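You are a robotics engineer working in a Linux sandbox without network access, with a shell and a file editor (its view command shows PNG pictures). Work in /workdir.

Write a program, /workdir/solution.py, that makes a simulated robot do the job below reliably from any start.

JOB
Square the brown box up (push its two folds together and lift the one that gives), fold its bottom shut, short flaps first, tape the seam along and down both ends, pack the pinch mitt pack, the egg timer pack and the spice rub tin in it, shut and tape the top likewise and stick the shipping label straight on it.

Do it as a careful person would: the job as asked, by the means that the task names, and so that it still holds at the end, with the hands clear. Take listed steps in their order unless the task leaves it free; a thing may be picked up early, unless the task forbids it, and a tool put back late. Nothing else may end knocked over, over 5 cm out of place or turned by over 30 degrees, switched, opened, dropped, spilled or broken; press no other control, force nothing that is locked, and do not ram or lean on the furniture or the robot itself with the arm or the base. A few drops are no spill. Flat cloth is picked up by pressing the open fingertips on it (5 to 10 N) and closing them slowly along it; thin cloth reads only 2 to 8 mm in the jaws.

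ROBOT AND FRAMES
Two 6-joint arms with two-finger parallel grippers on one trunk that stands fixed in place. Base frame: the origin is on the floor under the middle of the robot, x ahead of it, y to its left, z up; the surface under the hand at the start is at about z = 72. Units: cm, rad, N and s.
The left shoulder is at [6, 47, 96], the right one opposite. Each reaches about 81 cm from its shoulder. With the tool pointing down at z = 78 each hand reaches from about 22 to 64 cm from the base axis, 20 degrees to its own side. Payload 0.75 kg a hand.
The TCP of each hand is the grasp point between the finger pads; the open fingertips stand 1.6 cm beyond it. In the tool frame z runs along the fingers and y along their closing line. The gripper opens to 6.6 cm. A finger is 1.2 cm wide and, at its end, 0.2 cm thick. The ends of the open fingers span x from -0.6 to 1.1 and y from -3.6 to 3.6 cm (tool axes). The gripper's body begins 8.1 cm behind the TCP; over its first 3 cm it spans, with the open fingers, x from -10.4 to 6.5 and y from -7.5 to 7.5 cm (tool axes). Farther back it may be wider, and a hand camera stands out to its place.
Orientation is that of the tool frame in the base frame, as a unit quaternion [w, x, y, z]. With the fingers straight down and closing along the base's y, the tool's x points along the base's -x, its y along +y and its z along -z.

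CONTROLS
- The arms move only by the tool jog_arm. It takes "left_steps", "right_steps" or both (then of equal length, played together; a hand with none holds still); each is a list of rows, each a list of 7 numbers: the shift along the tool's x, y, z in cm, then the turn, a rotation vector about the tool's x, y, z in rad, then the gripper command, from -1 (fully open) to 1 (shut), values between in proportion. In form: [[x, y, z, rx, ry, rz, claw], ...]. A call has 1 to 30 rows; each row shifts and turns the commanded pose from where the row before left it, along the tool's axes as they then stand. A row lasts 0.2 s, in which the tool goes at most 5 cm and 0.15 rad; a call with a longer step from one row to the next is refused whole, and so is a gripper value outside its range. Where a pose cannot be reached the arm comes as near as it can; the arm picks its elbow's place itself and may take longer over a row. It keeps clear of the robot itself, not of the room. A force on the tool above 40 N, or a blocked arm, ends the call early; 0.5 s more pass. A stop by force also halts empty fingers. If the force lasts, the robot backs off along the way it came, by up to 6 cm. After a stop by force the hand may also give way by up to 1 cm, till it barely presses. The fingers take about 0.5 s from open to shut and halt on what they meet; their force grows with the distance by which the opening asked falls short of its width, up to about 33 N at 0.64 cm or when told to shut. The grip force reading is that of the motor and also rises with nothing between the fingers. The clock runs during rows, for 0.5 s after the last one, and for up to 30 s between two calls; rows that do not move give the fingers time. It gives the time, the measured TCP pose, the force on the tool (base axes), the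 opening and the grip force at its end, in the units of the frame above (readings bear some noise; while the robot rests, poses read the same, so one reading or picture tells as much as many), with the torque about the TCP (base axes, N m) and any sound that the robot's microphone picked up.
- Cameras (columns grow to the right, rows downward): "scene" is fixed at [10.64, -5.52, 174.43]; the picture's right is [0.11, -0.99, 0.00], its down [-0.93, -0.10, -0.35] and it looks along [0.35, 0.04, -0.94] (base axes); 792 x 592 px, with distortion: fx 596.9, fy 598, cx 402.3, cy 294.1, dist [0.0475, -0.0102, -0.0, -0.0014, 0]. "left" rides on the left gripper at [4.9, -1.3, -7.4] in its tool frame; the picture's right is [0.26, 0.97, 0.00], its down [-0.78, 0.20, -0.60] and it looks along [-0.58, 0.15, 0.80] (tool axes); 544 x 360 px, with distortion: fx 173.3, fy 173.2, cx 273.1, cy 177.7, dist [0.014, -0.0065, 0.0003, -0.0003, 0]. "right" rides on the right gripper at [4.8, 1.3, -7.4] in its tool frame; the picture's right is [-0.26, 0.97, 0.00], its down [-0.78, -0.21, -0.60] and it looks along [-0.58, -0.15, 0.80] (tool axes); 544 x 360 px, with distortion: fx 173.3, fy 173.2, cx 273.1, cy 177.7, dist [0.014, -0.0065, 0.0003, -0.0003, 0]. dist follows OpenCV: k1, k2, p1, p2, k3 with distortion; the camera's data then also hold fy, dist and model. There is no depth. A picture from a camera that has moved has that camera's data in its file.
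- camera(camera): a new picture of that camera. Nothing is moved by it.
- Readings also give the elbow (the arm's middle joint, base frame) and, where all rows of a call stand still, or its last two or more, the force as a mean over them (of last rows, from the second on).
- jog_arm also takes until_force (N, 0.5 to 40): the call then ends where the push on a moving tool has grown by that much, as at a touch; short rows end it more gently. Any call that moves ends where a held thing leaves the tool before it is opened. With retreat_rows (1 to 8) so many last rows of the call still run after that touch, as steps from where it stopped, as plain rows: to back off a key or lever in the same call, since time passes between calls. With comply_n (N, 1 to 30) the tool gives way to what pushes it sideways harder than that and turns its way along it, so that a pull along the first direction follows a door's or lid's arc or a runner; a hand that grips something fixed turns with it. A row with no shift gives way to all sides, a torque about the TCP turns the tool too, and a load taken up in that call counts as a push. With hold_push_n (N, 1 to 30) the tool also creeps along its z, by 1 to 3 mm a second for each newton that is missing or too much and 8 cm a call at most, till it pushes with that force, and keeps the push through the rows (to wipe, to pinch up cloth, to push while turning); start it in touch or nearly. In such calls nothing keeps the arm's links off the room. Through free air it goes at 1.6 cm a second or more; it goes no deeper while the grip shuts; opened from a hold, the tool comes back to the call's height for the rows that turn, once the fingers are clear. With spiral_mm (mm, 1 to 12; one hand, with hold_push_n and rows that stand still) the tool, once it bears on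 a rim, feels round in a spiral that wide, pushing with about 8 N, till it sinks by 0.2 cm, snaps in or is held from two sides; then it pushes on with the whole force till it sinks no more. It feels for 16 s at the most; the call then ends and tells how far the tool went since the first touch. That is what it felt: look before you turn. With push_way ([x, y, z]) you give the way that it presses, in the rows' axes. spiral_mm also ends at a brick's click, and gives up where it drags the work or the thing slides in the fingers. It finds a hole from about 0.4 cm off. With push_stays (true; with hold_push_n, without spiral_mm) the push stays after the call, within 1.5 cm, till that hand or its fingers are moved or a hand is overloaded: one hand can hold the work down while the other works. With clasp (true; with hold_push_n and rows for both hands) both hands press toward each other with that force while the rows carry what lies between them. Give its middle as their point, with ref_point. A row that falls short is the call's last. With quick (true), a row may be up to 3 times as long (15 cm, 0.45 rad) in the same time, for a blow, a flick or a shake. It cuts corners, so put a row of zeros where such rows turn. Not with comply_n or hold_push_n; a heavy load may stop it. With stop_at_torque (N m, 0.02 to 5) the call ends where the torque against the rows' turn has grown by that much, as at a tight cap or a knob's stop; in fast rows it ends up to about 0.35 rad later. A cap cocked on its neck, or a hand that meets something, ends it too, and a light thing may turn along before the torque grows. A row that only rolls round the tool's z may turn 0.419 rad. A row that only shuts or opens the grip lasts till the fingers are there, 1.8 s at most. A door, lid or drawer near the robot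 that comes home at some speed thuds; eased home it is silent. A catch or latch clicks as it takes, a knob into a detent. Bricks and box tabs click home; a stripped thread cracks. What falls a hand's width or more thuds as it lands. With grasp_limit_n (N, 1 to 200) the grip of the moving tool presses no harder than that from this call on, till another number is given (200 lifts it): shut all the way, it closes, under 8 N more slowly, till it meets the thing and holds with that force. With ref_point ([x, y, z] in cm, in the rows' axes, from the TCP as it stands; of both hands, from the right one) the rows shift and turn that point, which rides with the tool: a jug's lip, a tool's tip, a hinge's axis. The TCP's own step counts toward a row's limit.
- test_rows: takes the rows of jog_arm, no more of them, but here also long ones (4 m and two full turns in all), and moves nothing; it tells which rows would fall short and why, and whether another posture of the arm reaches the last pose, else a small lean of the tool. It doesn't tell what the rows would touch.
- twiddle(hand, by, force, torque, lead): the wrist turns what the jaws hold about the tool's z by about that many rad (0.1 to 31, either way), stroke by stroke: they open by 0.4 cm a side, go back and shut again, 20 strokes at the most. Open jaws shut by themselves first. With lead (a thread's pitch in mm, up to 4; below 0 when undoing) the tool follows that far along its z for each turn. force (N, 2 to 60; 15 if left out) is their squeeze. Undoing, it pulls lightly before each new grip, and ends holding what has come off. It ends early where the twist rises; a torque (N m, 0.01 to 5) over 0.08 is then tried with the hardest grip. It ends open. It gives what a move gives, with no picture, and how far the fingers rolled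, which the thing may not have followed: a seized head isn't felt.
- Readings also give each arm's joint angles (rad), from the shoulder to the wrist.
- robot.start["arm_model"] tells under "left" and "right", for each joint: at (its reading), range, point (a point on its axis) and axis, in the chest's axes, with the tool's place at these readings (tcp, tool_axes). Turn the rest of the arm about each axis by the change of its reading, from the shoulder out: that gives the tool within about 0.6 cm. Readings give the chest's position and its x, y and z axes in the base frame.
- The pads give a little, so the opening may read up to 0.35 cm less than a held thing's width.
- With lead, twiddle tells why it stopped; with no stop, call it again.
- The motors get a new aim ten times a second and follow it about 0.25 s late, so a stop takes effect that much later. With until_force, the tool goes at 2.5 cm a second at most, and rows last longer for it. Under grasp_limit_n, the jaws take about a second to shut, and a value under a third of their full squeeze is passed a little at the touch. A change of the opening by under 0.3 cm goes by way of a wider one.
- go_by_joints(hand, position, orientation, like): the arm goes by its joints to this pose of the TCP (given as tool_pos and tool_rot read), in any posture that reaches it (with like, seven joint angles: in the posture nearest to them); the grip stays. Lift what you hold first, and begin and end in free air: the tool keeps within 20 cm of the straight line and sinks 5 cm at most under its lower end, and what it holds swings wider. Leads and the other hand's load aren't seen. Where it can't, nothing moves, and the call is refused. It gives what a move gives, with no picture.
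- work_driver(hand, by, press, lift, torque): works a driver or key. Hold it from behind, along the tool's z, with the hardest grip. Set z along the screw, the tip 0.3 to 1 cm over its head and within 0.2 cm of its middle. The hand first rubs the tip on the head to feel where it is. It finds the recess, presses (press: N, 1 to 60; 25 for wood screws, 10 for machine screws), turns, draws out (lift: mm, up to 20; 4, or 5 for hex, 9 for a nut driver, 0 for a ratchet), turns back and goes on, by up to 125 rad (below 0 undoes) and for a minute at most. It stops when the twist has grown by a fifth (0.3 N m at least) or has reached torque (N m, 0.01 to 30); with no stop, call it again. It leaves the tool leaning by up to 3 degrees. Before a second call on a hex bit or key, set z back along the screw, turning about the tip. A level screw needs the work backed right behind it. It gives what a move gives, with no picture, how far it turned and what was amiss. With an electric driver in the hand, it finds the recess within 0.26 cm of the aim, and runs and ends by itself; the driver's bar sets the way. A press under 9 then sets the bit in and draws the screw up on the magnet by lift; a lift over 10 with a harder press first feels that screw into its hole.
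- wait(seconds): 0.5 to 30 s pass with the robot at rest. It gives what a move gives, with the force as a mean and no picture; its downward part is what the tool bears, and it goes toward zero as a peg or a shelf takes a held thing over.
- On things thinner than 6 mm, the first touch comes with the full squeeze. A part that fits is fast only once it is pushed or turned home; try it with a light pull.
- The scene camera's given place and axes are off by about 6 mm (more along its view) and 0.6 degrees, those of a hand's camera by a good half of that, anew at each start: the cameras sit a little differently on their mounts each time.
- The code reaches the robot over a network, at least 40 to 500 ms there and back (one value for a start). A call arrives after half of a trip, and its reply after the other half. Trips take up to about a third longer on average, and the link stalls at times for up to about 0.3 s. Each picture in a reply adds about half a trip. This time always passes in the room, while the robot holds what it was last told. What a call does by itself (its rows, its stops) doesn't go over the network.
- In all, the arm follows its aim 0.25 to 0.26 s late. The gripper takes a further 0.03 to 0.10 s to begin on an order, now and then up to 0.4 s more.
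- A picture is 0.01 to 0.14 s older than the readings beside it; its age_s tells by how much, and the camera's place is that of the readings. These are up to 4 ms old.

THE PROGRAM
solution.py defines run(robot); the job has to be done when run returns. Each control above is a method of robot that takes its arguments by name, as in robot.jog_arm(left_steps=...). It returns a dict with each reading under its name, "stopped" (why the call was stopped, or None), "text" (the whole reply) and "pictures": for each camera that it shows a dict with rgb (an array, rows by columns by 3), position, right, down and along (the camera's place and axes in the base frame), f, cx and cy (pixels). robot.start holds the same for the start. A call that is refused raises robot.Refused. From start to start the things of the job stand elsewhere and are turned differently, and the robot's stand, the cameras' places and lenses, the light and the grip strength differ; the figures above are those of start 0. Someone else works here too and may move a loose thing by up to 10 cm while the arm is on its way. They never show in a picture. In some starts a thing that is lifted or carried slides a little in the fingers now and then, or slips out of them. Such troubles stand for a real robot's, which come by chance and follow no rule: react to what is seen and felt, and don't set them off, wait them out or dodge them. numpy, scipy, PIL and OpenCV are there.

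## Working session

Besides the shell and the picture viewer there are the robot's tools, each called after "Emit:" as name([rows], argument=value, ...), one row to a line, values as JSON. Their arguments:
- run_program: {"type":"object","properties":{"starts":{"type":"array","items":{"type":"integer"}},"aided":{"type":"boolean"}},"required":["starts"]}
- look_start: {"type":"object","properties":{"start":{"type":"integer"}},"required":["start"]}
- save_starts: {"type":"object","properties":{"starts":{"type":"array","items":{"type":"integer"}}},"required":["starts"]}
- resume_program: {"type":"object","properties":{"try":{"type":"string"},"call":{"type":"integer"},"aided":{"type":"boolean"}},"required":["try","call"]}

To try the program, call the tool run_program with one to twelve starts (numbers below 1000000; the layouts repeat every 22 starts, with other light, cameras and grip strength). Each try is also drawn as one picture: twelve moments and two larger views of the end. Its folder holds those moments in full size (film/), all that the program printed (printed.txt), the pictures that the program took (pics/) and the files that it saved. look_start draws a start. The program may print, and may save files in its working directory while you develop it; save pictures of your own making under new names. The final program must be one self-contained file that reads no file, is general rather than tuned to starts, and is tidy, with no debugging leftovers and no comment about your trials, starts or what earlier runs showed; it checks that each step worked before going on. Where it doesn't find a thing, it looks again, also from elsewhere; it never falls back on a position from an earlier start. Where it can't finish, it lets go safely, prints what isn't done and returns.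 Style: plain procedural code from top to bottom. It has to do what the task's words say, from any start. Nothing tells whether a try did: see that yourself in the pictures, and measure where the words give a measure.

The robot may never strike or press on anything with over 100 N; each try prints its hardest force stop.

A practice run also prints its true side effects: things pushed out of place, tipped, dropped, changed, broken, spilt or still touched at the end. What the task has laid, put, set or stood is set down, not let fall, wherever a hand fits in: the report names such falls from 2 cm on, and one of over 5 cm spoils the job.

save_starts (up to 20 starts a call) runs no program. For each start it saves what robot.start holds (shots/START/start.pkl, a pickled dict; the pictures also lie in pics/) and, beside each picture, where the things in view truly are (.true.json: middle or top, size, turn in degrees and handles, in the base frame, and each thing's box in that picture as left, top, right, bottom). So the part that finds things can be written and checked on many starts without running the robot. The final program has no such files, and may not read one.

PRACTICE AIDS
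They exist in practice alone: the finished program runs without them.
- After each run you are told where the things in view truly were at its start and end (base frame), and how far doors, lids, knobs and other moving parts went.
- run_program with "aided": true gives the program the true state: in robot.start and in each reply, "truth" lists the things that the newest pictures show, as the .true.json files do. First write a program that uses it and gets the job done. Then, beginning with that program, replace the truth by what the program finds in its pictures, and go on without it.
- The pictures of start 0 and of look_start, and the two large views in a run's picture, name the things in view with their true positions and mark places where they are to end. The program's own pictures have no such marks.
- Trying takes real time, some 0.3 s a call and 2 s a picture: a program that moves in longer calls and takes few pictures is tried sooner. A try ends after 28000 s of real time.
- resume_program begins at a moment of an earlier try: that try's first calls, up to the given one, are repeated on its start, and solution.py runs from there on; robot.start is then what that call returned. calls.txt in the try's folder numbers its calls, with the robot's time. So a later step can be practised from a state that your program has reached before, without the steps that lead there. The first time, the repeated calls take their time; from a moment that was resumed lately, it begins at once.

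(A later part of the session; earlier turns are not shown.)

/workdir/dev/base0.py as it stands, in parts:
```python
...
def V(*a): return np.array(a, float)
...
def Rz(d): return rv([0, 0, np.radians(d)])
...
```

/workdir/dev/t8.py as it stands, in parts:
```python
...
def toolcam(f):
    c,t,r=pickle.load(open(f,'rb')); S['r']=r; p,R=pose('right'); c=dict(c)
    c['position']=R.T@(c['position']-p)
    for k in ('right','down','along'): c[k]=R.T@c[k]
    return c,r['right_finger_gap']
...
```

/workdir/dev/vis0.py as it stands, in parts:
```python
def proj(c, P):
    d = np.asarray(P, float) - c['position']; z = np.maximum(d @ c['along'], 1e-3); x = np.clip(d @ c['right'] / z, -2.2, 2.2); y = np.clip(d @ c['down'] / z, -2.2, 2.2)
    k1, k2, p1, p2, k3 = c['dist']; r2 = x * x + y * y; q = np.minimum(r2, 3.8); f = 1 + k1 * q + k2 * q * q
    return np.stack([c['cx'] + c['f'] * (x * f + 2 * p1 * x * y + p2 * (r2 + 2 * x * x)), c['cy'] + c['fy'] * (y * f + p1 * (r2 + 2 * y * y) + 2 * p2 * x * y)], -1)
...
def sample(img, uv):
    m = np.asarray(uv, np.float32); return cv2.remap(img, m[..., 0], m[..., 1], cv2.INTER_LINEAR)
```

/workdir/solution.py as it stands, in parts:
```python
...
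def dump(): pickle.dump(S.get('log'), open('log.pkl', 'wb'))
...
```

View /workdir/view/v.png

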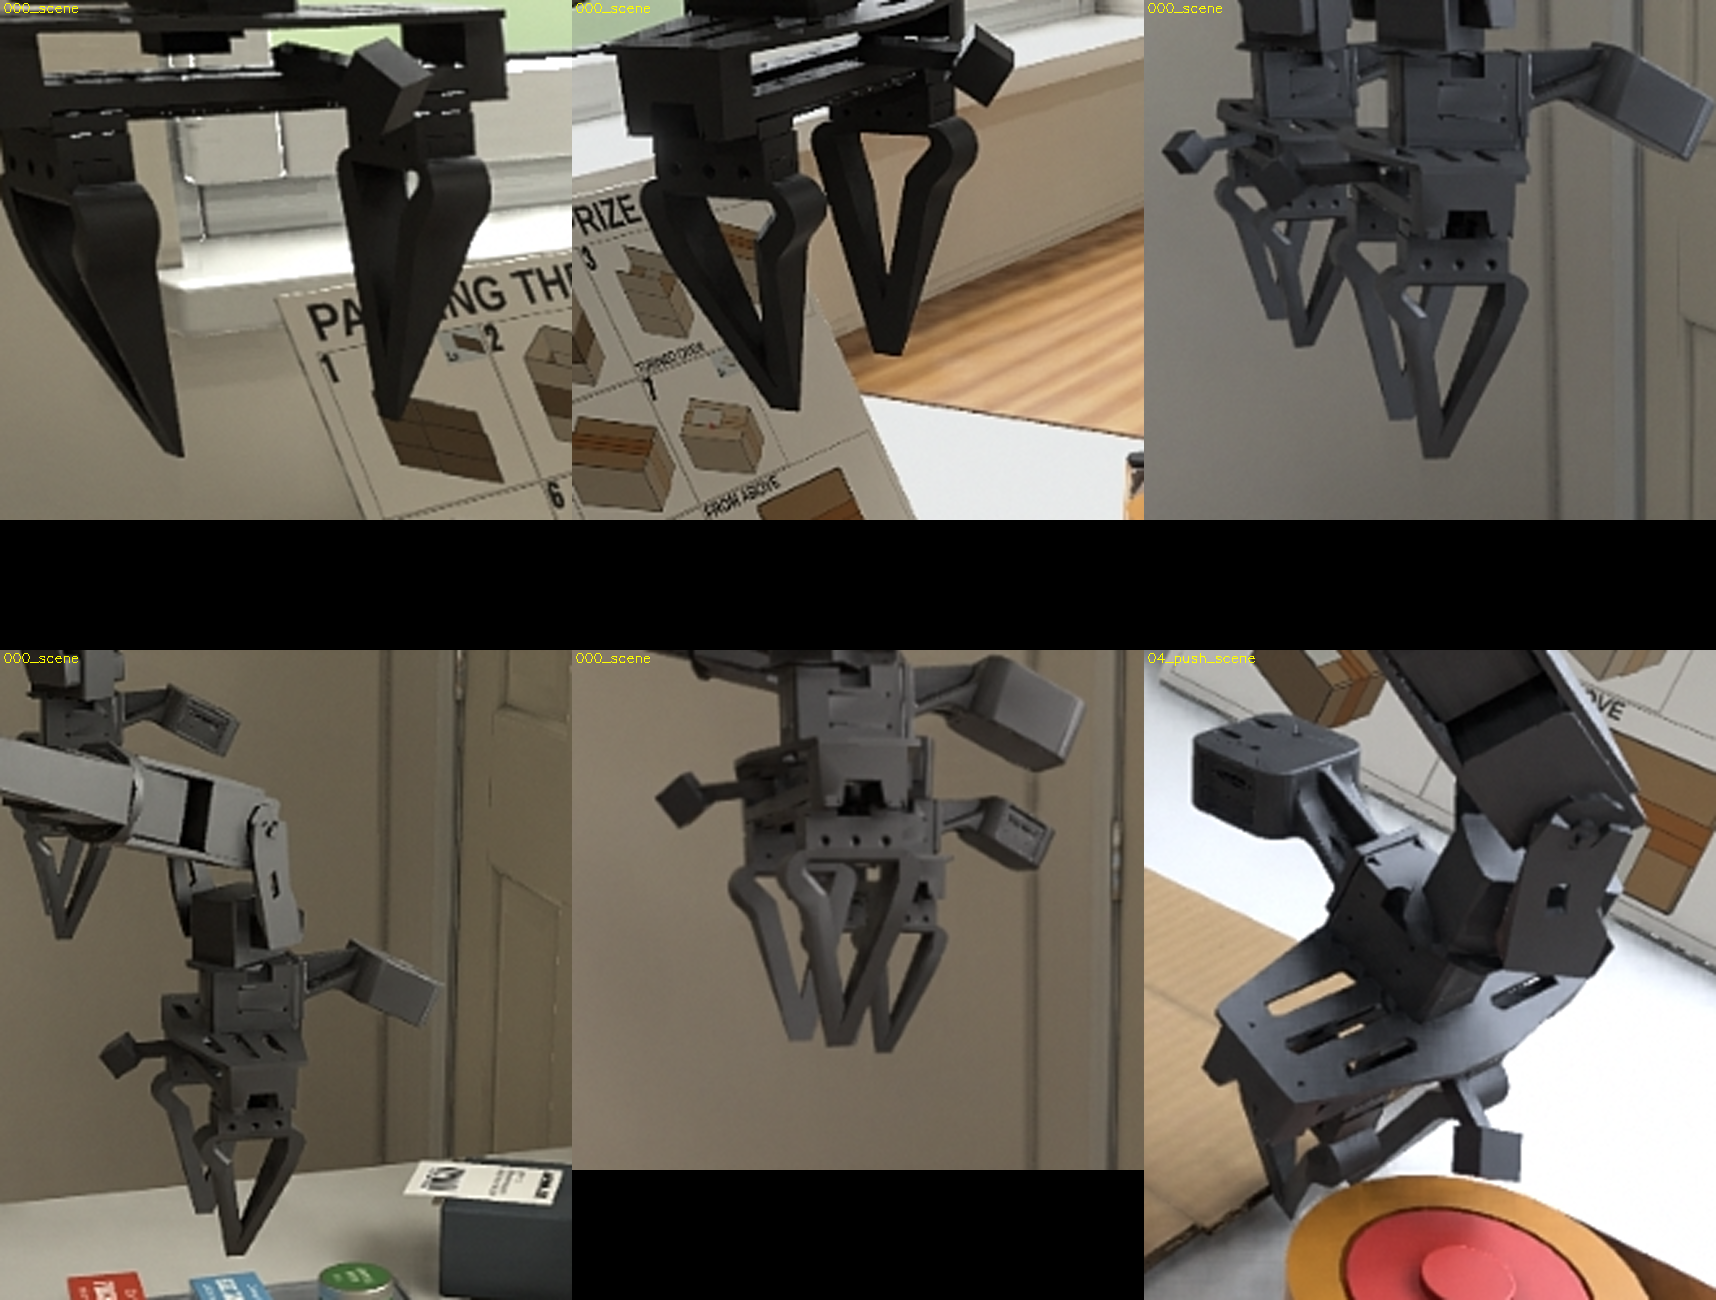

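```bash
cd /workdir
cat > dev/t9.py <<'E'
for f in ('base0','kin','vis0'): exec(open(f'dev/{f}.py').read())
import glob
def TT(st):
    T={}
    for s in (st,(st+22)%44):
        if s>39: continue
        for c in ('left','right','scene'):
            for t in json.load(open(f'shots/{s}/pics/000_{c}.true.json'))['things']: T.setdefault(t['name'],t)
    return T
R={k:[] for k in ('scene','right','left')}
for st in range(40):
    T=TT(st); d=pickle.load(open(f'shots/{st}/start.pkl','rb'))
    if 'brown box' not in T: print('no box',st); continue
    b=T['brown box'];B=Rz(b['yaw']);u,v=np.meshgrid(np.arange(-8,24,.5),np.arange(-9,9,.5));P=np.stack([u,v,u*0+1],-1).reshape(-1,3)@B.T+V(*b['centre'][:2],72)
    for cam in R:
        c=d['pictures'][cam];uv=proj(c,P);H,W=c['rgb'].shape[:2];uv=uv[(uv[:,0]>0)&(uv[:,0]<W-1)&(uv[:,1]>0)&(uv[:,1]<H-1)]
        if len(uv)<100: continue
        hsv=sample(cv2.cvtColor(cv2.GaussianBlur(c['rgb'].astype(np.float32),(0,0),1)/255,cv2.COLOR_RGB2HSV),uv[None])[0]
        hsv=hsv[(hsv[:,2]>.3)&(hsv[:,1]>.2)]
        if len(hsv)>100: R[cam].append(np.median(hsv,0))
for cam in R: print(cam,len(R[cam]),np.percentile(R[cam],[0,10,50,90,100],axis=0).T)
E
python3 dev/t9.py
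```

```text
no box 1
no box 15
no box 23
no box 37
scene 36 [[31.37 31.95 33.92 36.6  39.54]
 [ 0.33  0.38  0.42  0.45  0.48]
 [ 0.6   0.61  0.66  0.74  0.78]]
right 36 [[30.35 31.92 34.02 35.94 37.41]
 [ 0.35  0.39  0.42  0.45  0.49]
 [ 0.55  0.62  0.69  0.82  0.88]]
left 31 [[29.94 31.47 33.59 35.71 37.15]
 [ 0.31  0.36  0.41  0.44  0.47]
 [ 0.62  0.7   0.82  0.91  0.98]]
```

```bash
cd /workdir; mkdir -p src; cat > src/10_geo.py <<'E'
import cv2
import numpy as np
from scipy.optimize import least_squares
from scipy.spatial.transform import Rotation

HANDS = ('left', 'right')
TABLE = 72.0
UP = np.array([0.0, 0.0, 1.0])
S = {}  # the robot, its last readings, where each hand is aimed, and what has been measured


class Trouble(Exception):
    """A step that could not be done."""


# ---------------------------------------------------------------- geometry

def V(*values):
    return np.array(values, float)


def unit(v):
    v = np.asarray(v, float)
    return v / np.linalg.norm(v)


def cosd(degrees):
    return np.cos(np.radians(degrees))


def sind(degrees):
    return np.sin(np.radians(degrees))


def wrap(angle):
    return (angle + np.pi) % (2 * np.pi) - np.pi


def rot(vector):
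    return cv2.Rodrigues(np.asarray(vector, float))[0]


def rotvec(R):
    return Rotation.from_matrix(R).as_rotvec()


def turn(axis, degrees):
    return rot(unit(axis) * np.radians(degrees))


def rz(a):
    c, s = np.cos(a), np.sin(a)
    return np.array([[c, -s, 0], [s, c, 0], [0, 0, 1]])


def ry(a):
    c, s = np.cos(a), np.sin(a)
    return np.array([[c, 0, s], [0, 1, 0], [-s, 0, c]])


def frame(z, y):
    """Tool axes with the fingers along z, closing as nearly as can be along y."""
    z = unit(z)
    y = unit(y - z * np.dot(y, z))
    return np.column_stack([np.cross(y, z), y, z])


def leaning(toward, degrees):
    """The direction straight down, tilted toward a level direction."""
    return -UP * cosd(degrees) + unit(toward) * sind(degrees)


def at_tip(point, R, y=0.0):
    """The tool pose that puts the fingertips (or the one at this tool y) at a point."""
    return point - R @ V(0.25, y, 1.6), R


def shifted(tool, by):
    return tool[0] + by, tool[1]


# ---------------------------------------------------------------- arm kinematics

SIDE = {'left': -1.0, 'right': 1.0}
UPPER, FORE, HAND, CRANK = 30.59, 30.0, 19.97, 0.1974
Q_LOW = V(-3.0, -1.75, 0.15, -3.0, -1.78, -3.0)
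Q_HIGH = V(3.0, 1.18, 3.0, 3.0, 2.14, 3.0)


def shoulder(hand):
    return V(6, -47 * SIDE[hand], 96)


def arm_points(hand, q):
    """Elbow, wrist, TCP and tool axes at these joint angles."""
    s = SIDE[hand]
    waist = rz(s * q[0])
    elbow = shoulder(hand) + waist @ ry(q[1] + CRANK)[:, 2] * UPPER
    forearm = waist @ ry(q[1] + q[2])
    wrist = elbow + forearm[:, 2] * FORE
    R = forearm @ rz(s * q[3]) @ ry(q[4]) @ rz(s * q[5])
    return elbow, wrist, wrist + R[:, 2] * HAND, R


def forward(hand, q):
    return arm_points(hand, q)[2:]


def postures(hand, p, R):
    """Both elbow-up sets of joint angles for a tool pose; none if it is out of reach."""
    s = SIDE[hand]
    w = p - R[:, 2] * HAND - shoulder(hand)
    d = np.linalg.norm(w)
    if not 5 < d < UPPER + FORE - 0.02:
        return []
    heading, lean = np.arctan2(w[1], w[0]), np.arctan2(np.hypot(w[0], w[1]), w[2])
    a = np.arccos((UPPER ** 2 + d * d - FORE ** 2) / (2 * UPPER * d))
    b = np.arccos((FORE ** 2 + d * d - UPPER ** 2) / (2 * FORE * d))
    M = (rz(heading) @ ry(lean + b)).T @ R
    bend = np.arccos(np.clip(M[2, 2], -1, 1))
    u, v = np.arctan2(M[1, 2], M[0, 2]), np.arctan2(M[2, 1], -M[2, 0])
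    return [V(s * heading, lean - a - CRANK, a + b + CRANK, s * wrap(u + flip), sign * bend, s * wrap(v + flip))
            for flip, sign in ((0, 1), (np.pi, -1))]


def nearest_posture(hand, p, R, near):
    found = [near + wrap(q - near) for q in postures(hand, p, R)]
    return min(found, key=lambda q: np.abs(q - near).sum()) if found else None


def allowed(q, margin=0.0):
    return q is not None and bool((q > Q_LOW + margin).all() and (q < Q_HIGH - margin).all())


def true_pose(hand, q, error=None):
    """Where the tool really is at these joint readings. The error: joint offsets, shift, turn, camera mount."""
    error = S['error'][hand] if error is None else error
    p, R = forward(hand, q + error[:6])
    return p + error[6:9], rot(error[9:12]) @ R


def joints_for(hand, tool, near=None):
    """The joint readings that really put the tool at a pose: those next to near, or else all allowed ones."""
    error = S['error'][hand]
    p, R = tool[0] - error[6:9], rot(-error[9:12]) @ tool[1]
    if near is None:
        return [q - error[:6] for q in postures(hand, p, R) if allowed(q - error[:6])]
    q = nearest_posture(hand, p, R, near + error[:6])
    return None if q is None else q - error[:6]


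E
cat > src/20_move.py <<'E'
# ---------------------------------------------------------------- motion

def begin(robot):
    S.update(robot=robot, reading=robot.start, grip={}, aim={}, error={hand: np.zeros(18) for hand in HANDS})
    for hand in HANDS:
        S['aim'][hand] = joints(hand)
        S['grip'][hand] = 6.6


def read_pose(hand):
    w, x, y, z = S['reading'][hand + '_tool_rot']
    return V(*S['reading'][hand + '_tool_pos']), Rotation.from_quat([x, y, z, w]).as_matrix()


def joints(hand):
    """The measured joint angles, refined by the finer reading of the tool's pose."""
    q = np.delete(S['reading'][hand + '_joint angles'], 2)
    fine = nearest_posture(hand, *read_pose(hand), q)
    return fine if fine is not None and np.abs(fine - q).max() < 0.03 else q


def pose(hand):
    return true_pose(hand, joints(hand))


def aim(hand):
    return true_pose(hand, S['aim'][hand])


def tip(hand, y=0.0):
    p, R = pose(hand)
    return p + R @ V(0.25, y, 1.6)


def gap(hand):
    return S['reading'][hand + '_finger_gap']


def force(hand):
    return V(*S['reading'].get(hand + '_mean force', S['reading'][hand + '_ft_force']))


def between(a, b, share):
    return a[0] + (b[0] - a[0]) * share, a[1] @ rot(rotvec(a[1].T @ b[1]) * share)


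def follow(hand, tools, q):
    """Joint angles along a run of tool poses, or None where the arm cannot keep to it."""
    path = []
    for tool in tools:
        new = joints_for(hand, tool, q)
        if not allowed(new) or np.abs(new - q).max() > 0.9:
            return None
        path.append(new)
        q = new
    return path


def straight(start, ways, step, twist):
    """Rows along straight lines through each hand's waypoints; the hands pass their waypoints together."""
    rows, last = {hand: [] for hand in ways}, dict(start)
    for i in range(max(len(way) for way in ways.values())):
        goal = {hand: way[min(i, len(way) - 1)] for hand, way in ways.items()}
        n = max(max(np.linalg.norm(goal[h][0] - last[h][0]) / step,
                    np.linalg.norm(rotvec(last[h][1].T @ goal[h][1])) / twist) for h in ways)
        n = max(1, int(np.ceil(n - 1e-6)))
        for hand in ways:
            rows[hand] += [between(last[hand], goal[hand], k / n) for k in range(1, n + 1)]
        last = goal
    return rows


def play(paths, rest=1, **options):
    """Runs joint paths as rows of jog_arm. Returns why it stopped early, or None."""
    count = max(len(path) for path in paths.values()) + rest
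    paths = {hand: list(path) + [path[-1]] * (count - len(path)) for hand, path in paths.items()}
    size = int(np.ceil(count / np.ceil(count / 30)))
    for first in range(0, count, size):
        rows = {}
        for hand, path in paths.items():
            p0, R0 = forward(hand, S['aim'][hand])
            claw = float(np.clip(1 - S['grip'][hand] / 3.3, -1, 1))
            rows[hand + '_steps'] = []
            for q in path[first:first + size]:
                p, R = forward(hand, q)
                rows[hand + '_steps'].append([*map(float, R0.T @ (p - p0)), *map(float, rotvec(R0.T @ R)), claw])
                p0, R0, S['aim'][hand] = p, R, q
        S['reading'] = reading = S['robot'].jog_arm(**rows, **options)
        stopped = reading['stopped']
        for hand in paths:
            p, R = forward(hand, S['aim'][hand])
            same = nearest_posture(hand, p, R, joints(hand))
            if stopped or same is None or np.linalg.norm(p - read_pose(hand)[0]) > 4.5:
                S['aim'][hand], stopped = joints(hand), stopped or 'fell short'
            else:
                S['aim'][hand] = same
        if stopped:
            return stopped
    return None


def move(left=None, right=None, step=3.0, twist=0.12, grips=None, rest=1, **options):
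    """Moves one hand or both along straight lines to a tool pose, or through a list of them."""
    S['grip'].update(grips or {})
    ways = {hand: way if isinstance(way, list) else [way]
            for hand, way in (('left', left), ('right', right)) if way is not None}
    for hand in grips or {}:
        ways.setdefault(hand, [aim(hand)])
    rows = straight({hand: aim(hand) for hand in ways}, ways, step, twist)
    paths = {hand: follow(hand, rows[hand], S['aim'][hand]) for hand in ways}
    for hand in ways:
        if paths[hand] is None:
            raise Trouble('the %s hand cannot follow its way' % hand)
    return play(paths, rest, **options)


def set_grip(hand, opening, rest=3, **options):
    S['grip'][hand] = opening
    return play({hand: [S['aim'][hand]]}, rest, **options)


def joint_line(hand, start, goal):
    """Evenly spaced joint angles from start to goal, no row longer than jog_arm takes."""
    fine = [forward(hand, start + (goal - start) * k / 12) for k in range(13)]
    need = max(max(np.linalg.norm(b[0] - a[0]) / 4.2, np.linalg.norm(rotvec(a[1].T @ b[1])) / 0.135)
               for a, b in zip(fine, fine[1:]))
    n = int(max(12 * need, np.abs(goal - start).max() / 0.2)) + 1
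    return [start + (goal - start) * k / n for k in range(1, n + 1)]


def settle(goals, within=0.25, tries=3):
    """Takes up the lag of the soft joints until each hand is at its goal."""
    for _ in range(tries):
        ways = {}
        for hand, (p, R) in goals.items():
            now, held = pose(hand), aim(hand)
            if np.linalg.norm(p - now[0]) > within or np.linalg.norm(rotvec(R @ now[1].T)) > 0.03:
                ways[hand] = (held[0] + np.clip(p - now[0], -2.5, 2.5), R @ now[1].T @ held[1])
        if not ways or move(**ways, step=1.5):
            return


def touch(hand, by, newtons=6.0, step=0.4):
    """Shifts a hand slowly until it meets something. Tells whether it did."""
    return move(**{hand: shifted(aim(hand), by)}, step=step, until_force=newtons) is not None


E
cat > src/30_see.py <<'E'
# ---------------------------------------------------------------- cameras

FINGER_PARTS = (((0.1, 0, 1.7), (1.5, 0.3, 1.7), (3.0, 0, -4.3), (2.9, 1.6, -4.3), (-1.4, 0, -5.5), (-0.5, 0, -6.6)),
                ((3.6, 0, -5.0), (3.3, 2.2, -4.5), (3.4, 2.4, -6.0), (3.0, 0, -6.7), (-0.5, 0, -6.7), (2.8, 2.0, -6.9)))


def project(cam, points):
    d = np.asarray(points, float) - cam['position']
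    z = np.maximum(d @ cam['along'], 0.05)
    x, y = np.clip(d @ cam['right'] / z, -6, 6), np.clip(d @ cam['down'] / z, -6, 6)
    k1, k2, p1, p2 = cam['dist'][:4]
    r2 = np.minimum(x * x + y * y, 3.8)
    radial = 1 + k1 * r2 + k2 * r2 * r2
    return np.stack([cam['cx'] + cam['f'] * (x * radial + 2 * p1 * x * y + p2 * (r2 + 2 * x * x)),
                     cam['cy'] + cam['fy'] * (y * radial + p1 * (r2 + 2 * y * y) + 2 * p2 * x * y)], -1)


def rays(cam, pixels):
    K = np.array([[cam['f'], 0, cam['cx']], [0, cam['fy'], cam['cy']], [0, 0, 1.0]])
    flat = cv2.undistortPoints(np.asarray(pixels, float).reshape(-1, 1, 2), K, V(*cam['dist'])).reshape(-1, 2)
    return flat[:, :1] * cam['right'] + flat[:, 1:] * cam['down'] + cam['along']


def on_plane(cam, pixels, point, normal=UP):
    d = rays(cam, pixels)
    return cam['position'] + d * ((point - cam['position']) @ normal / (d @ normal))[:, None]


def sample(image, pixels):
    pixels = np.asarray(pixels, np.float32)
    if pixels.ndim == 2:
        return sample(image, pixels[None])[0]
    return cv2.remap(image, pixels[..., 0], pixels[..., 1], cv2.INTER_LINEAR)


def nudged(cam, by):
    """The camera shifted by by[:3] and turned by by[3:] about its pivot (for a hand, the TCP)."""
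    R = rot(by[3:6])
    return dict(cam, position=cam['pivot'] + by[:3] + R @ (cam['position'] - cam['pivot']),
                right=R @ cam['right'], down=R @ cam['down'], along=R @ cam['along'])


def hand_error(hand, q, error):
    """The shift and turn from a hand camera's given pose to its real one."""
    (p0, R0), (p, R) = forward(hand, q), true_pose(hand, q, error)
    return np.r_[p + R @ error[12:15] - p0, rotvec(R @ rot(error[15:18]) @ R0.T)]


def prepared(name, picture):
    """A picture with its colour planes, what the fingers leave free of it, and its corrected camera."""
    cam = {key: picture[key] for key in ('rgb', 'position', 'right', 'down', 'along', 'f', 'fy', 'cx', 'cy', 'dist')}
    cam['soft'] = cv2.GaussianBlur(picture['rgb'].astype(np.float32), (0, 0), 0.7)
    cam['hsv'] = cv2.cvtColor(cam['soft'] / 255, cv2.COLOR_RGB2HSV)
    free = np.ones(cam['rgb'].shape[:2], np.uint8)
    if name == 'scene':
        cam['pivot'], correction = cam['position'], S.get('scene error', np.zeros(6))
    else:
        p, R = read_pose(name)
        for side in (-1, 1):
            for part in FINGER_PARTS:
                corners = (V(*part) + V(0, gap(name) / 2, 0)) * V(1, side, 1) @ R.T + p
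                cv2.fillConvexPoly(free, cv2.convexHull(project(cam, corners).astype(np.int32)), 0)
        cam.update(pivot=p, joints=joints(name))
        correction = hand_error(name, cam['joints'], S['error'][name])
    cam['free'] = cv2.erode(free, np.ones((7, 7), np.uint8), borderValue=0).astype(np.float32)
    return dict(nudged(cam, correction), name=name, given=cam, pivot=cam['pivot'] + correction[:3])


def look(name):
    return prepared(name, S['robot'].camera(camera=name)['pictures'][name])


def coloured(cam, hue, saturation, value):
    """The mask of pixels within these ranges; the hue's may pass through 0 degrees."""
    h, s, v = np.moveaxis(cam['hsv'], -1, 0)
    return (((h - hue[0]) % 360 <= (hue[1] - hue[0]) % 360) & (s >= saturation[0]) & (s <= saturation[1])
            & (v >= value[0]) & (v <= value[1])).astype(np.float32)


def card_mask(cam, darkest=0.35):
    return coloured(cam, (22, 50), (0.22, 0.62), (darkest, 1))


def uncovered(cam):
    """The mask of pixels that show no dark part of the robot."""
    dark = ((cam['hsv'][..., 1] < 0.25) & (cam['hsv'][..., 2] < 0.42)).astype(np.uint8)
    dark = cv2.dilate(cv2.morphologyEx(dark, cv2.MORPH_OPEN, np.ones((7, 7), np.uint8)), np.ones((5, 5), np.uint8))
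    return cam['free'] * (1 - dark)


def edge_points(edges, spacing=0.6):
    """Points along edges (start, end, outward direction), with each one's tangent and outward direction."""
    rows = []
    for a, b, outward in edges:
        a, b = V(*a), V(*b)
        n = max(2, int(np.linalg.norm(b - a) / spacing))
        rows += [(a + (b - a) * t, unit(b - a), V(*outward)) for t in (np.arange(n) + 0.5) / n]
    return np.array(rows).transpose(1, 0, 2)


def find_edges(cam, points, tangents, outward, reach, inside, free):
    """Beside each projected point, the nearest strong edge that has the right colour on its inner side."""
    centre = project(cam, points)
    along = project(cam, points + 0.1 * tangents) - centre
    normal = np.stack([along[:, 1], -along[:, 0]], 1) / (np.linalg.norm(along, axis=1)[:, None] + 1e-9)
    normal *= np.sign(((project(cam, points + 0.1 * outward) - centre) * normal).sum(1) + 1e-9)[:, None]
    offsets = np.linspace(-reach, reach, int(min(8 * reach, 80)) + 1)
    line = centre[:, None] + offsets[None, :, None] * normal[:, None]
    step = 0.7 * normal[:, None]
    strength = np.linalg.norm(sample(cam['soft'], line + step) - sample(cam['soft'], line - step), axis=2)
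    score = np.minimum(strength, 54 + 0.1 * strength) * np.exp(-0.5 * (offsets / reach) ** 2)
    score *= sample(inside, line - 2.5 * normal[:, None]) * sample(free, line)
    best = score.argmax(1)
    return line[np.arange(len(best)), best], normal, score.max(1) > 12, sample(free, centre) > 0.5


def fit_edges(cams, shape, start, spread, inside, reaches, slack=(0.25, 0.006)):
    """Fits a shape's numbers, and a small error of each camera, to the edges in the pictures.

    shape(numbers) gives edge points, tangents and outward directions, and a function that tells which of
    them a camera can see. Returns the numbers, the cameras' errors, the count and the share of the
    visible points that lie on an edge, and the information matrix.
    """
    n = len(start)
    x0 = np.r_[start, np.zeros(6 * len(cams))]
    weight = 1 / np.r_[spread, np.tile(np.repeat(slack, 3), len(cams))]
    masks, x = [(inside(cam), uncovered(cam)) for cam in cams], x0.copy()

    def posed(x):
        return [nudged(cam, x[n + 6 * i:n + 6 * i + 6]) for i, cam in enumerate(cams)]

    for reach in reaches:
        points, tangents, outward, seen_by = shape(x[:n])
        found, visible = [], 0
        for cam, mask in zip(posed(x), masks):
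            target, normal, good, free = find_edges(cam, points, tangents, outward, reach, *mask)
            seen = seen_by(cam) & ((points - cam['position']) @ cam['along'] > 2)
            found.append((good & seen, target[good & seen], normal[good & seen]))
            visible += (seen & free).sum()

        def misses(x):
            points = shape(x[:n])[0]
            return np.concatenate([((project(cam, points[use]) - target) * normal).sum(1)
                                   for cam, (use, target, normal) in zip(posed(x), found)])

        scale = max(0.5, reach / 4)
        miss = misses(x)
        J = np.column_stack([(misses(x + 1e-4 * e) - miss) / 1e-4 for e in np.eye(len(x))])
        dx = np.zeros(len(x))
        for _ in range(8):
            w = 1 / (1 + ((miss + J @ dx) / scale) ** 2) / (2 * scale) ** 2
            information = J.T @ (J * w[:, None]) + np.diag(weight ** 2)
            dx = -np.linalg.solve(information, J.T @ (w * miss) + weight ** 2 * (x - x0))
        x = x + dx
    hits = int((np.abs(misses(x)) < 1.0).sum())
    return x[:n], x[n:].reshape(-1, 6), hits, hits / max(visible, 1), information


E
cat > src/40_flat.py <<'E'
# ---------------------------------------------------------------- the flat box, and measuring the arms against it

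def flat_edges():
    """The edges of the flat box's upper layer: x from the lower long wall's middle toward the right fold."""
    edges = []
    for s in (1, -1):
        for a, b, outward in (((-11.6, 12.8), (3.6, 12.8), (0, 1)), ((4.4, 13.15), (27.6, 13.15), (0, 1)),
                              ((-11.7, 5.5), (-11.7, 12.6), (-1, 0)), ((27.7, 5.5), (27.7, 13), (1, 0)),
                              ((3.72, 5.5), (3.72, 12.6), (1, 0)), ((4.28, 5.5), (4.28, 12.6), (-1, 0))):
            ends = [(x, y * s, np.interp(x, (-12, 4), (0.78, 1.3))) for x, y in (a, b)]
            edges.append((*ends, (outward[0], outward[1] * s, 0)))
    return edge_points(edges)


FLAT = flat_edges()


def flat_shape(place):
    points, tangents, outward = FLAT @ rz(place[2]).T
    return points + V(place[0], place[1], TABLE), tangents, outward, lambda cam: np.ones(len(points), bool)


def search_flat(cam):
    """The place (x, y, heading) where a card-coloured rectangle of the flat box's size shows best."""
    colour, free = card_mask(cam, 0.45), uncovered(cam)
    vote = np.where(free > 0, 2 * colour - 1, 0).astype(np.float32)
    kernel = np.full((32, 46), -1.0, np.float32)
    kernel[3:-3, 3:-3] = 0.5
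    u, v = np.meshgrid(np.arange(-55, 56.0), np.arange(-45, 46.0))
    best = (-np.inf, None)
    for heading in np.radians(np.arange(-135, -44, 3)):
        grid = np.stack([u, v, 0 * u], -1) @ rz(heading).T + V(40, -20, TABLE + 1)
        score = cv2.matchTemplate(sample(vote, project(cam, grid)), kernel, cv2.TM_CCORR)
        i, j = np.unravel_index(score.argmax(), score.shape)
        middle = (grid[i + 15, j + 22] + grid[i + 16, j + 23]) / 2 - 8 * rz(heading)[:, 0]
        best = max(best, (score[i, j], (middle[0], middle[1], heading)), key=lambda entry: entry[0])
    return V(*best[1])


def camera_against_flat(cam, place):
    """How a camera's given pose has to be shifted and turned to see the flat box at this place."""
    hand, best = cam['name'] != 'scene', None
    for reaches in ((8, 5, 3, 2, 2), (18, 12, 8, 5, 3, 2, 2), (32, 24, 16, 10, 6, 3, 2, 2)):
        _, errors, hits, share, information = fit_edges([cam], lambda _: flat_shape(place), [], [], card_mask,
                                                        reaches, (1.5, 0.06) if hand else (1.5, 0.015))
        if best is None or hits > best[0]:
            best = hits, share, nudged(cam, errors[0]), information
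        if share > 0.85:
            break
    hits, share, real, information = best
    if hits < 70 or share < 0.6:
        return None
    given = cam['given']
    R = sum(np.outer(real[k], given[k]) for k in ('right', 'down', 'along'))
    shift = real['position'] - given['pivot'] - R @ (given['position'] - given['pivot'])
    floor = np.diag(np.repeat((0.15, 0.004) if hand else (0.03, 0.0005), 3) ** 2)
    weight = np.linalg.cholesky(np.linalg.inv(np.linalg.inv(information) + floor)).T
    return dict(name=cam['name'], joints=given.get('joints'), pivot=given['pivot'], place=place,
                shift=shift, turn=R, weight=weight)


ERROR_SPREAD = np.r_[np.radians([0.8, 0.8, 1.2, 2.5, 0.8, 1.8]), [0.6] * 3, [0.018] * 3, [0.2] * 3, [0.005] * 3]


def calibrate(views, place):
    """Finds the box's place and the errors of both arms and the scene camera that agree with all views."""
    spread = np.r_[[20, 20, 1], ERROR_SPREAD, ERROR_SPREAD, [0.5] * 3, [0.008] * 3]
    start = np.r_[place, np.zeros(42)]

    def misses(x):
        out = [(x - start) / spread]
        for view in views:
            R = rz(x[2] - view['place'][2])
            pivot = R @ (view['pivot'] + view['shift'] - V(*view['place'][:2], 0)) + V(x[0], x[1], 0)
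            if view['name'] == 'scene':
                model = x[39:]
            else:
                model = hand_error(view['name'], view['joints'], x[3:21] if view['name'] == 'left' else x[21:39])
            miss = view['weight'] @ np.r_[pivot - view['pivot'] - model[:3], rotvec(R @ view['turn']) - model[3:]]
            out.append(miss / (1 + miss @ miss / 40) ** 0.25)
        return np.concatenate(out)

    guess = np.r_[place, S['error']['left'], S['error']['right'], S.get('scene error', np.zeros(6))]
    x = least_squares(misses, guess, x_scale=spread, max_nfev=12).x
    S['error'], S['scene error'] = {'left': x[3:21], 'right': x[21:39]}, x[39:]
    return x[:3]


E
cat > dev/load.py <<'E'
import glob,pickle,json,sys,time
for f in sorted(glob.glob('/workdir/src/*.py')): exec(compile(open(f).read(),f,'exec'))
np.set_printoptions(precision=2, suppress=True, linewidth=170)
def TT(st):
    T={}
    for s in (st,(st+22)%44):
        if s>39: continue
        for c in ('left','right','scene'):
            for t in json.load(open(f'/workdir/shots/{s}/pics/000_{c}.true.json'))['things']: T.setdefault(t['name'],t)
    return T
class FakeRobot: pass
def fake(st):
    r=FakeRobot(); r.start=pickle.load(open(f'/workdir/shots/{st}/start.pkl','rb')); S.clear(); begin(r); return r
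E
cat > dev/t10.py <<'E'
exec(open('dev/load.py').read())
for st in range(40):
    r=fake(st); b=TT(st).get('brown box'); t0=time.time()
    cam=prepared('scene',r.start['pictures']['scene']); pl=search_flat(cam)
    x,_,hits,share,_=fit_edges([cam],flat_shape,pl,(3,3,.1),card_mask,(12,8,5,3,2),(0.5,0.008))
    tr=V(*b['centre'][:2],np.radians(b['yaw'])) if b else pl*0
    pr=search_flat(prepared('right',r.start['pictures']['right']))
    v=[camera_against_flat(prepared(n,r.start['pictures'][n]),x) for n in ('scene','right','left')]
    k=V(1,1,57.3)
    print(st,(pl-tr)*k,(x-tr)*k,hits,'%.2f'%share,'hand',(pr-tr)*k,[q is not None for q in v],'%.1fs'%(time.time()-t0))
E
python3 dev/t10.py
```

```text
0 [ 0.74 -0.45 -1.  ] [ 0.34 -0.59 -0.94] 138 0.96 hand [-1.19  0.06 -1.  ] [True, True, False] 0.2s
1 [ 40.68 -11.17 -78.01] [ 40.11 -11.09 -76.7 ] 214 0.99 hand [ 39.08  -8.44 -78.01] [True, True, False] 0.2s
2 [1.69 0.31 1.  ] [ 0.32  0.11 -0.23] 161 0.95 hand [ 0.97 -0.8  -2.  ] [True, True, False] 0.2s
3 [-0.46  0.61  1.  ] [-0.05 -0.16  0.33] 214 1.02 hand [ 1.16 -0.52  7.  ] [True, True, False] 0.2s
4 [ 0.51 -1.29 -1.  ] [-0.15 -1.13 -0.33] 159 0.99 hand [-0.79  0.13 -4.  ] [True, True, False] 0.2s
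5 [-0.9  -0.34  0.  ] [-1.51 -0.64 -0.15] 181 0.99 hand [-2.95  0.55  0.  ] [True, True, False] 0.2s
6 [0.2 1.  0. ] [0.42 0.46 0.1 ] 179 1.02 hand [-0.2  -0.04 -3.  ] [True, True, False] 0.2s
7 [-0.44  0.61  0.  ] [-0.65  0.66 -0.52] 207 1.00 hand [ 0.33 -1.07  3.  ] [True, True, True] 0.1s
8 [1.19 0.67 0.  ] [1.43 0.37 0.25] 185 1.01 hand [-1.2  0.4 -3. ] [True, True, False] 0.2s
9 [-0.87 -0.77  1.  ] [-0.45 -0.1   0.12] 196 0.99 hand [-1.82  3.05  4.  ] [True, True, False] 0.2s
10 [-0.19  0.61 -2.  ] [-0.11 -0.24 -1.01] 140 0.93 hand [-1.    2.43 -2.  ] [True, True, True] 0.2s
11 [ 1.    0.61 -1.  ] [0.55 0.93 1.13] 177 0.99 hand [ 1.05  1.61 -1.  ] [True, True, False] 0.2s
12 [ 0.2 -0.2  1. ] [0.37 0.08 0.14] 215 1.00 hand [ 1.59 -0.72  4.  ] [True, True, True] 0.1s
13 [-0.7   1.78  1.  ] [-0.65  1.27 -0.19] 172 0.80 hand [-1.   -0.23 -2.  ] [True, True, False] 0.2s
14 [-1.6  -0.32  3.  ] [-0.39 -0.51  0.34] 141 0.88 hand [1.61 0.27 0.  ] [True, True, False] 0.2s
15 [ 42.5  -20.5  -90.01] [ 41.24 -19.68 -90.39] 165 0.98 hand [ 42.37 -17.37 -87.01] [True, True, False] 0.2s
16 [ 0.47  0.52 -1.  ] [ 0.21  0.21 -0.45] 215 1.00 hand [1.24 1.53 2.  ] [True, True, False] 0.2s
17 [-0.5   0.04  0.  ] [-0.37  0.9  -0.12] 208 0.96 hand [ 0.64  0.52 -3.  ] [True, True, False] 0.2s
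18 [ 1.5 -0.9  0. ] [ 0.87 -0.06 -0.57] 215 1.00 hand [-0.42 -1.22 -6.  ] [True, True, False] 0.2s
19 [1.2 0.  0. ] [ 1.04  0.12 -0.47] 150 0.92 hand [-1.8  1.   0. ] [True, True, False] 0.1s
20 [ 0.13  0.47 -1.  ] [ 0.84  0.4  -1.1 ] 121 0.95 hand [-0.12  1.7   2.  ] [True, True, False] 0.1s
21 [ 1.42 -1.61 -2.  ] [ 1.02 -1.31  0.04] 184 0.94 hand [-0.8   0.65 -2.  ] [True, True, False] 0.1s
22 [ 0.03  0.87 -1.  ] [ 0.39  0.35 -0.38] 128 0.93 hand [-0.22 -0.09 -1.  ] [True, True, False] 0.1s
23 [ 37.83 -13.85 -75.01] [ 38.43 -10.68 -76.19] 212 0.98 hand [ 39.08  -8.44 -78.01] [True, True, False] 0.1s
24 [-0.03 -0.69 -2.  ] [-0.43  0.01 -0.3 ] 189 1.00 hand [ 2.06  0.09 -2.  ] [True, True, False] 0.1s
25 [ 0.16 -1.19  1.  ] [-0.43 -1.27  0.6 ] 215 1.00 hand [ 0.68 -0.84  4.  ] [True, True, False] 0.2s
26 [ 0.72  0.7  -1.  ] [-0.22  0.71 -0.3 ] 146 1.02 hand [-2.47 -0.97 -1.  ] [True, True, False] 0.1s
27 [-2.39 -1.51  3.  ] [-0.7  -0.13  0.33] 200 0.93 hand [-2.95  0.55  0.  ] [True, True, False] 0.2s
28 [-0.8 -1.   0. ] [-0.74 -0.79 -0.38] 190 0.99 hand [-1.8  0.   0. ] [True, True, False] 0.1s
29 [-1.27 -0.54  0.  ] [-0.8   0.12  0.83] 206 0.95 hand [ 0.33 -1.07  3.  ] [True, True, False] 0.1s
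30 [0.36 2.9  3.  ] [-0.94  0.5   0.43] 215 1.00 hand [-0.75 -0.43  0.  ] [True, True, False] 0.1s
31 [ 1.34 -1.46 -2.  ] [ 1.01 -1.28 -0.22] 216 1.01 hand [-1.5   3.19  1.  ] [True, True, False] 0.2s
32 [ 1.13  0.1  -2.  ] [ 0.27 -0.12 -0.13] 122 0.91 hand [-1.51  1.11 -2.  ] [True, True, True] 0.1s
33 [ 1.    0.61 -1.  ] [0.92 0.66 0.54] 191 0.99 hand [ 0.06  1.66 -1.  ] [True, True, False] 0.1s
34 [ 2.2 -2.2  1. ] [ 1.23 -0.56  0.7 ] 215 1.00 hand [ 0.59 -0.77  4.  ] [True, True, True] 0.1s
35 [ 0.45 -0.8   1.  ] [-0.15  0.48 -0.28] 204 1.00 hand [-1.   -0.23 -2.  ] [True, True, False] 0.1s
36 [-0.11  1.69  0.  ] [-0.43  1.2   0.47] 208 1.00 hand [ 3.   -0.18 -3.  ] [True, True, False] 0.1s
37 [ 40.47 -19.47 -87.01] [ 41.   -18.19 -89.66] 204 0.95 hand [ 43.36 -17.32 -87.01] [True, True, False] 0.2s
38 [ 0.47  0.52 -1.  ] [ 0.53  0.36 -0.64] 211 0.98 hand [1.06 1.48 5.  ] [True, True, False] 0.1s
39 [-0.06  1.38  0.  ] [-0.61  0.81 -0.17] 206 0.95 hand [ 0.64  0.52 -3.  ] [True, True, False] 0.2s
```

```bash
cd /workdir; cat > src/25_plan.py <<'E'
# ---------------------------------------------------------------- keeping clear of things

def hand_points(hand, opening):
    """Points on the outside of the gripper, in tool axes."""
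    half = opening / 2
    one_side = [(-0.4, half, 1.6), (0.9, half, 1.6), (-1.3, half + 1.1, -2), (2.0, half + 1.1, -2),
                (-2.3, half + 2.2, -5.5), (3.3, half + 2.2, -5.5), (-2.3, half, -5.5), (3.3, half, -5.5),
                (-2, 7.5, -8.1), (2, 7.5, -8.1), (-2, 7.5, -11), (2, 7.5, -11), (-2, 3.7, -8.1), (2, 3.7, -8.1),
                (4.5, 3, -10.5), (-10.4, 2.2, -11.8), (-8.5, 2.2, -10), (-6, 2.2, -12), (-7.5, 2.2, -15.5),
                (3, 3, -15), (-3, 3, -15), (3, 3.5, -21), (-3, 3.5, -21)]
    lens = [(x, SIDE[hand] * y, z) for x, y, z in ((6.5, 1.3, -8), (5, 1.3, -6.9), (5.5, 2.6, -8), (5.5, 0, -8))]
    return np.vstack([one_side, V(*one_side) * V(1, -1, 1), lens])


def arm_cloud(hand, q, opening=None):
    """Points on the gripper, on what it holds and under the forearm."""
    elbow, wrist = arm_points(hand, q)[:2]
    p, R = true_pose(hand, q)
    points = hand_points(hand, S['grip'][hand] if opening is None else opening)
    points = np.vstack([points, S['held'].get(hand, np.zeros((0, 3)))])
    return np.vstack([points @ R.T + p, [elbow + (wrist - elbow) * t - 3.5 * UP for t in (0.3, 0.55, 0.8)]])


def block(middle, size, R=np.eye(3)):
    return V(*middle), R, V(*size) / 2


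def clearance(points, blocks):
    """The least distance of any point from any block; below zero where one is inside."""
    least = np.inf
    for middle, R, half in blocks:
        d = np.abs((points - middle) @ R) - half
        least = min(least, (np.linalg.norm(np.maximum(d, 0), axis=1) + np.minimum(d.max(1), 0)).min())
    return least


def room(without=()):
    return [one for name, blocks in S['room'].items() if name not in without for one in blocks]


def other_arm(hand):
    """Blocks around the other hand and its forearm."""
    other = HANDS[hand == 'left']
    elbow, wrist, p, R = arm_points(other, S['aim'][other])
    blocks = [block(p + R @ V(0.3, 0, -3), (5, S['grip'][other] + 4, 9), R), block(p + R @ V(1.5, 0, -9.5), (9, 15, 4), R),
              block(p + R @ V(-3.5, 0, -13), (14, 6, 6), R), block(p + R @ V(0, 0, -19), (7, 7, 8), R),
              block((elbow + wrist) / 2, (7, 7, 30), frame(wrist - elbow, np.cross(UP, wrist - elbow)))]
    if other in S['held']:
        low, high = S['held'][other].min(0), S['held'][other].max(0)
        blocks.append(block(p + R @ (low + high) / 2, high - low, R))
    return blocks


def path_clearance(hand, path, blocks):
    return clearance(np.vstack([arm_cloud(hand, q) for q in path]), blocks)


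def pointing(hand, p, target, roll=0.0):
    """Joint angles that put the tool at p, pointing at a target, with this angle of the last joint."""
    z = unit(target - p)
    for q in sorted(postures(hand, p, frame(z, V(0.3, 1, 0.1))), key=lambda q: abs(q[3])):
        q[5] = roll
        if allowed(q, 0.1):
            return q
    return None


def raised(hand, q, by):
    p, R = true_pose(hand, q)
    back = unit((shoulder(hand) - p) * V(1, 1, 0))
    for draw in (0, 0.5, 1):
        up = joints_for(hand, (p + (UP + draw * back) * by, R), q)
        if allowed(up):
            return up
    return q


def travel(hand, goal, opening=None, without=(), margin=2.5):
    """Takes a hand through free air to a tool pose or to joint angles, by the joints and clear of things."""
    if opening is not None:
        S['grip'][hand] = opening
    start, blocks = S['aim'][hand], room(without) + other_arm(hand)
    goals = joints_for(hand, goal) if isinstance(goal, tuple) else [goal]
    if not goals:
        raise Trouble('a place is out of the %s hand\'s reach' % hand)
    end = min(goals, key=lambda q: np.abs(q - start).sum() + abs(q[3]))
    need = min(margin, path_clearance(hand, [start], blocks) - 0.3, path_clearance(hand, [end], blocks) - 0.3)
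    routes = [[]] + [[raised(hand, start, by), raised(hand, end, by)] for by in (5, 10, 18)]
    for x, y, z in ((32, 22, 106), (30, 36, 108)):
        p = V(x, -y * SIDE[hand], z)
        via = pointing(hand, p, p - UP, (start[5] + end[5]) / 2)
        routes += [[via], [raised(hand, start, 10), via, raised(hand, end, 10)]]
    best = (-np.inf, None)
    for route in routes:
        stops = [start] + route + [end]
        path = [q for a, b in zip(stops, stops[1:]) for q in joint_line(hand, a, b)]
        best = max(best, (path_clearance(hand, path, blocks), path), key=lambda entry: entry[0])
        if best[0] >= need:
            break
    if best[0] < min(need, 0.5) - 0.7:
        raise Trouble('the %s hand finds no free way' % hand)
    if play({hand: best[1]}) and play({hand: joint_line(hand, S['aim'][hand], end)}):
        raise Trouble('the %s hand was stopped on its way' % hand)


def park(hand):
    p = V(30, -34 * SIDE[hand], 104)
    travel(hand, pointing(hand, p, p - UP))


E
cat > src/45_survey.py <<'E'
VIEWS = {'right': (((-4, -6, 24), 0.3), ((0, -22, 18), 0.0), ((-2, -18, 18), 1.6), ((-13, -6, 20), 1.7),
                   ((-2, 6, 22), 0.2), ((-4, -2, 22), -1.4)),
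         'left': (((-6, 18, 24), 0.3), ((2, 26, 17), 0.0), ((0, 24, 18), 1.6), ((-12, 20, 20), 1.5),
                  ((-10, 14, 18), -1.4), ((2, 28, 26), -1.2))}


def survey():
    """Finds the flat box and looks at it from several postures of each arm, which tells the arms' errors."""
    scene = prepared('scene', S['robot'].start['pictures']['scene'])
    place = fit_edges([scene], flat_shape, search_flat(scene), (3, 3, 0.1), card_mask, (12, 8, 5, 3, 2))[0]
    views = [view for view in [camera_against_flat(scene, place)] if view]
    S['pictures'] = [scene]
    for hand in HANDS:
        park(HANDS[hand == 'left'])
        for offset, roll in VIEWS[hand]:
            middle = V(place[0], place[1], TABLE) + 8 * rz(place[2])[:, 0]
            p = middle + offset
            p[0] = np.clip(p[0], 28, 44)
            for _ in range(8):
                q = pointing(hand, p, middle, roll)
                if q is not None and q[2] > 0.6:
                    break
                p = p + 3 * unit((shoulder(hand) - p) * V(0.3, 1, 0))
            travel(hand, q)
            S['pictures'].append(look(hand))
            view = camera_against_flat(S['pictures'][-1], place)
            if view:
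                views.append(view)
                place = calibrate(views, place)
    S['flat'] = place
    return views


E
python3 - <<'E'
s=open('/workdir/src/20_move.py').read()
s=s.replace("""grip={}, aim={}, error={hand: np.zeros(18) for hand in HANDS})
""","""grip={}, aim={}, held={},
             error={hand: np.zeros(18) for hand in HANDS},
             room={'table': [block((60, 0, TABLE - 10), (200, 300, 20))], 'bench': [block((0, 0, 73), (39, 130, 21))],
                   'leaflet': [block((76, -20, 85), (30, 70, 28))]})
""")
open('/workdir/src/20_move.py','w').write(s)
E
cat > dev/harness.py <<'E'
# ======== development harness ========
import pickle, sys, traceback, time
np.set_printoptions(precision=2, suppress=True, linewidth=170)
LOG = open('log.txt', 'w'); H = dict(n=0, pic=0, truth={})
def note(*a): print(*a, file=LOG); LOG.flush()
class Proxy:
    def __init__(s, r): s.r = r; s.start = r.start; s.Refused = r.Refused
    def __getattr__(s, k):
        def f(**a):
            r = getattr(s.r, k)(**a); H['n'] += 1
            if r.get('truth'): H['truth'] = {t['name']: t for t in r['truth']}
            if k == 'camera':
                H['pic'] = H['n']; H['last'] = r['pictures'][a['camera']]
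                pickle.dump((H['last'], H['truth'], {x: y for x, y in S['reading'].items() if x not in ('pictures', 'text')}, S['error'], S.get('scene error')), open('%03d_%s.pkl' % (H['n'], a['camera']), 'wb'))
                cv2.imwrite('%03d_%s.png' % (H['n'], a['camera']), H['last']['rgb'][:, :, ::-1])
            else:
                x = [l for l in r['text'].split('\n') if not l.startswith(('clock', 'left_', 'right_', 'chest', 'left joints', 'right joints', 'truth', 'stops so'))]
                if x: note('   call', H['n'], [l[:200] for l in x])
            return r
        return f
def show(tag='', hands=HANDS):
    for h in hands:
        p, R = pose(h); a = aim(h)
        note('%s [%d] %s tip' % (tag, H['n'], h[0]), tip(h), 'lag', p - a[0], 'F', np.round(force(h)), 'gap', gap(h), S['reading'][h + '_grip_force'])
def state(tag, *cams):
    T = {}
    for c in cams or ('scene',):
        S['robot'].camera(camera=c); T.update(H['truth'])
    o = ' '.join('%s:%.0f' % (''.join(w[0] for w in n.split()[2:]), t['now']) for n, t in sorted(T.items()) if 'now' in t)
    b = T.get('brown box'); note('# %s [%d] t%.0f' % (tag, H['n'], S['reading']['clock']), o, '|', b and (b['centre'], b['yaw'], b['tilt']))
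    H['T'] = T
    return T
def checkpoint(name):
    d = {k: v for k, v in S.items() if k not in ('robot', 'reading', 'pictures')}
    pickle.dump((H['n'], d), open('cp_%s.pkl' % name, 'wb')); note('CHECKPOINT', name, H['n']); print('CP', name, H['n'])
def run(robot):
    begin(Proxy(robot))
    H['truth'] = {t['name']: t for t in robot.start.get('truth') or []}
    if RESUME:
        H['n'], d = pickle.load(open(RESUME, 'rb')); S.update(d)
    try:
        experiment()
    except Exception:
        note(traceback.format_exc()); print(traceback.format_exc()[-600:])
E
cat > dev/mk.sh <<'E'
#!/bin/bash
# mk.sh experiment.py [checkpoint.pkl]
cd /workdir; cat src/*.py dev/harness.py $1 > solution.py
if [ -n "$2" ]; then echo "RESUME = '/workdir/$2'" >> solution.py; else echo "RESUME = None" >> solution.py; fi
python3 -m py_compile solution.py
E
chmod +x dev/mk.sh
cat > dev/e4.py <<'E'
def square_try(o, ex):
    ey = np.cross(UP, ex)
    RL, RR = frame(leaning(ex, 25), np.cross(UP, ex)), frame(leaning(-ex, 20), np.cross(UP, -ex))
    L0 = o - ex * 14; R0 = o + ex * 29.5
    travel('right', at_tip(R0 + UP * 6, RR), 3.0); travel('left', at_tip(L0 + UP * 6, RL), 3.0)
    g = dict(left=at_tip(L0 + UP * 2, RL), right=at_tip(R0 + UP * 2, RR)); move(**g, step=1.5); settle(g); show('low')
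    z = {}
    for h in HANDS:
        note(touch(h, -UP * 3.5, 6)); show('touch', [h]); z[h] = tip(h)[2] - TABLE
    g = dict(left=at_tip(L0 + UP * (z['left'] + 0.2), RL), right=at_tip(R0 + UP * (z['right'] + 0.2), RR)); settle(g, 0.15); show('hover')
    move(left=shifted(aim('left'), ex * 1.6), right=shifted(aim('right'), -ex * 1.0), step=0.5); show('near'); state('near')
    move(right=shifted(aim('right'), -ex * 0.8), step=0.3); show('push'); state('push', 'scene', 'left', 'right')
    hinge = o + ex * 12 + UP * 0.4
    for a0, a1 in ((0, 15), (15, 40), (40, 70), (70, 95)):
        move(right=[at_tip(hinge + 15.3 * (ex * cosd(a) + UP * sind(a)), RR) for a in np.arange(a0 + 5, a1 + 1, 5)], step=0.7); show('arc%d' % a1)
        state('arc%d' % a1)
    move(right=shifted(aim('right'), ex * 5), step=1); state('back5')
    move(right=shifted(aim('right'), ex * 8 + UP * 6), step=1); state('back')
    S['robot'].wait(seconds=10); state('wait')
def experiment():
    b = H['truth']['brown box']
    views = survey(); note(len(views), S['flat'] * V(1, 1, 57.3), b['centre'], b['yaw'])
    for h in HANDS: note(h, np.degrees(S['error'][h][:6]), S['error'][h][6:9], np.degrees(S['error'][h][9:12]), S['error'][h][12:15])
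    checkpoint('survey')
    square_try(V(*S['flat'][:2], TABLE), rz(S['flat'][2])[:, 0])
E
dev/mk.sh dev/e4.py
```

```text
(no output)
```

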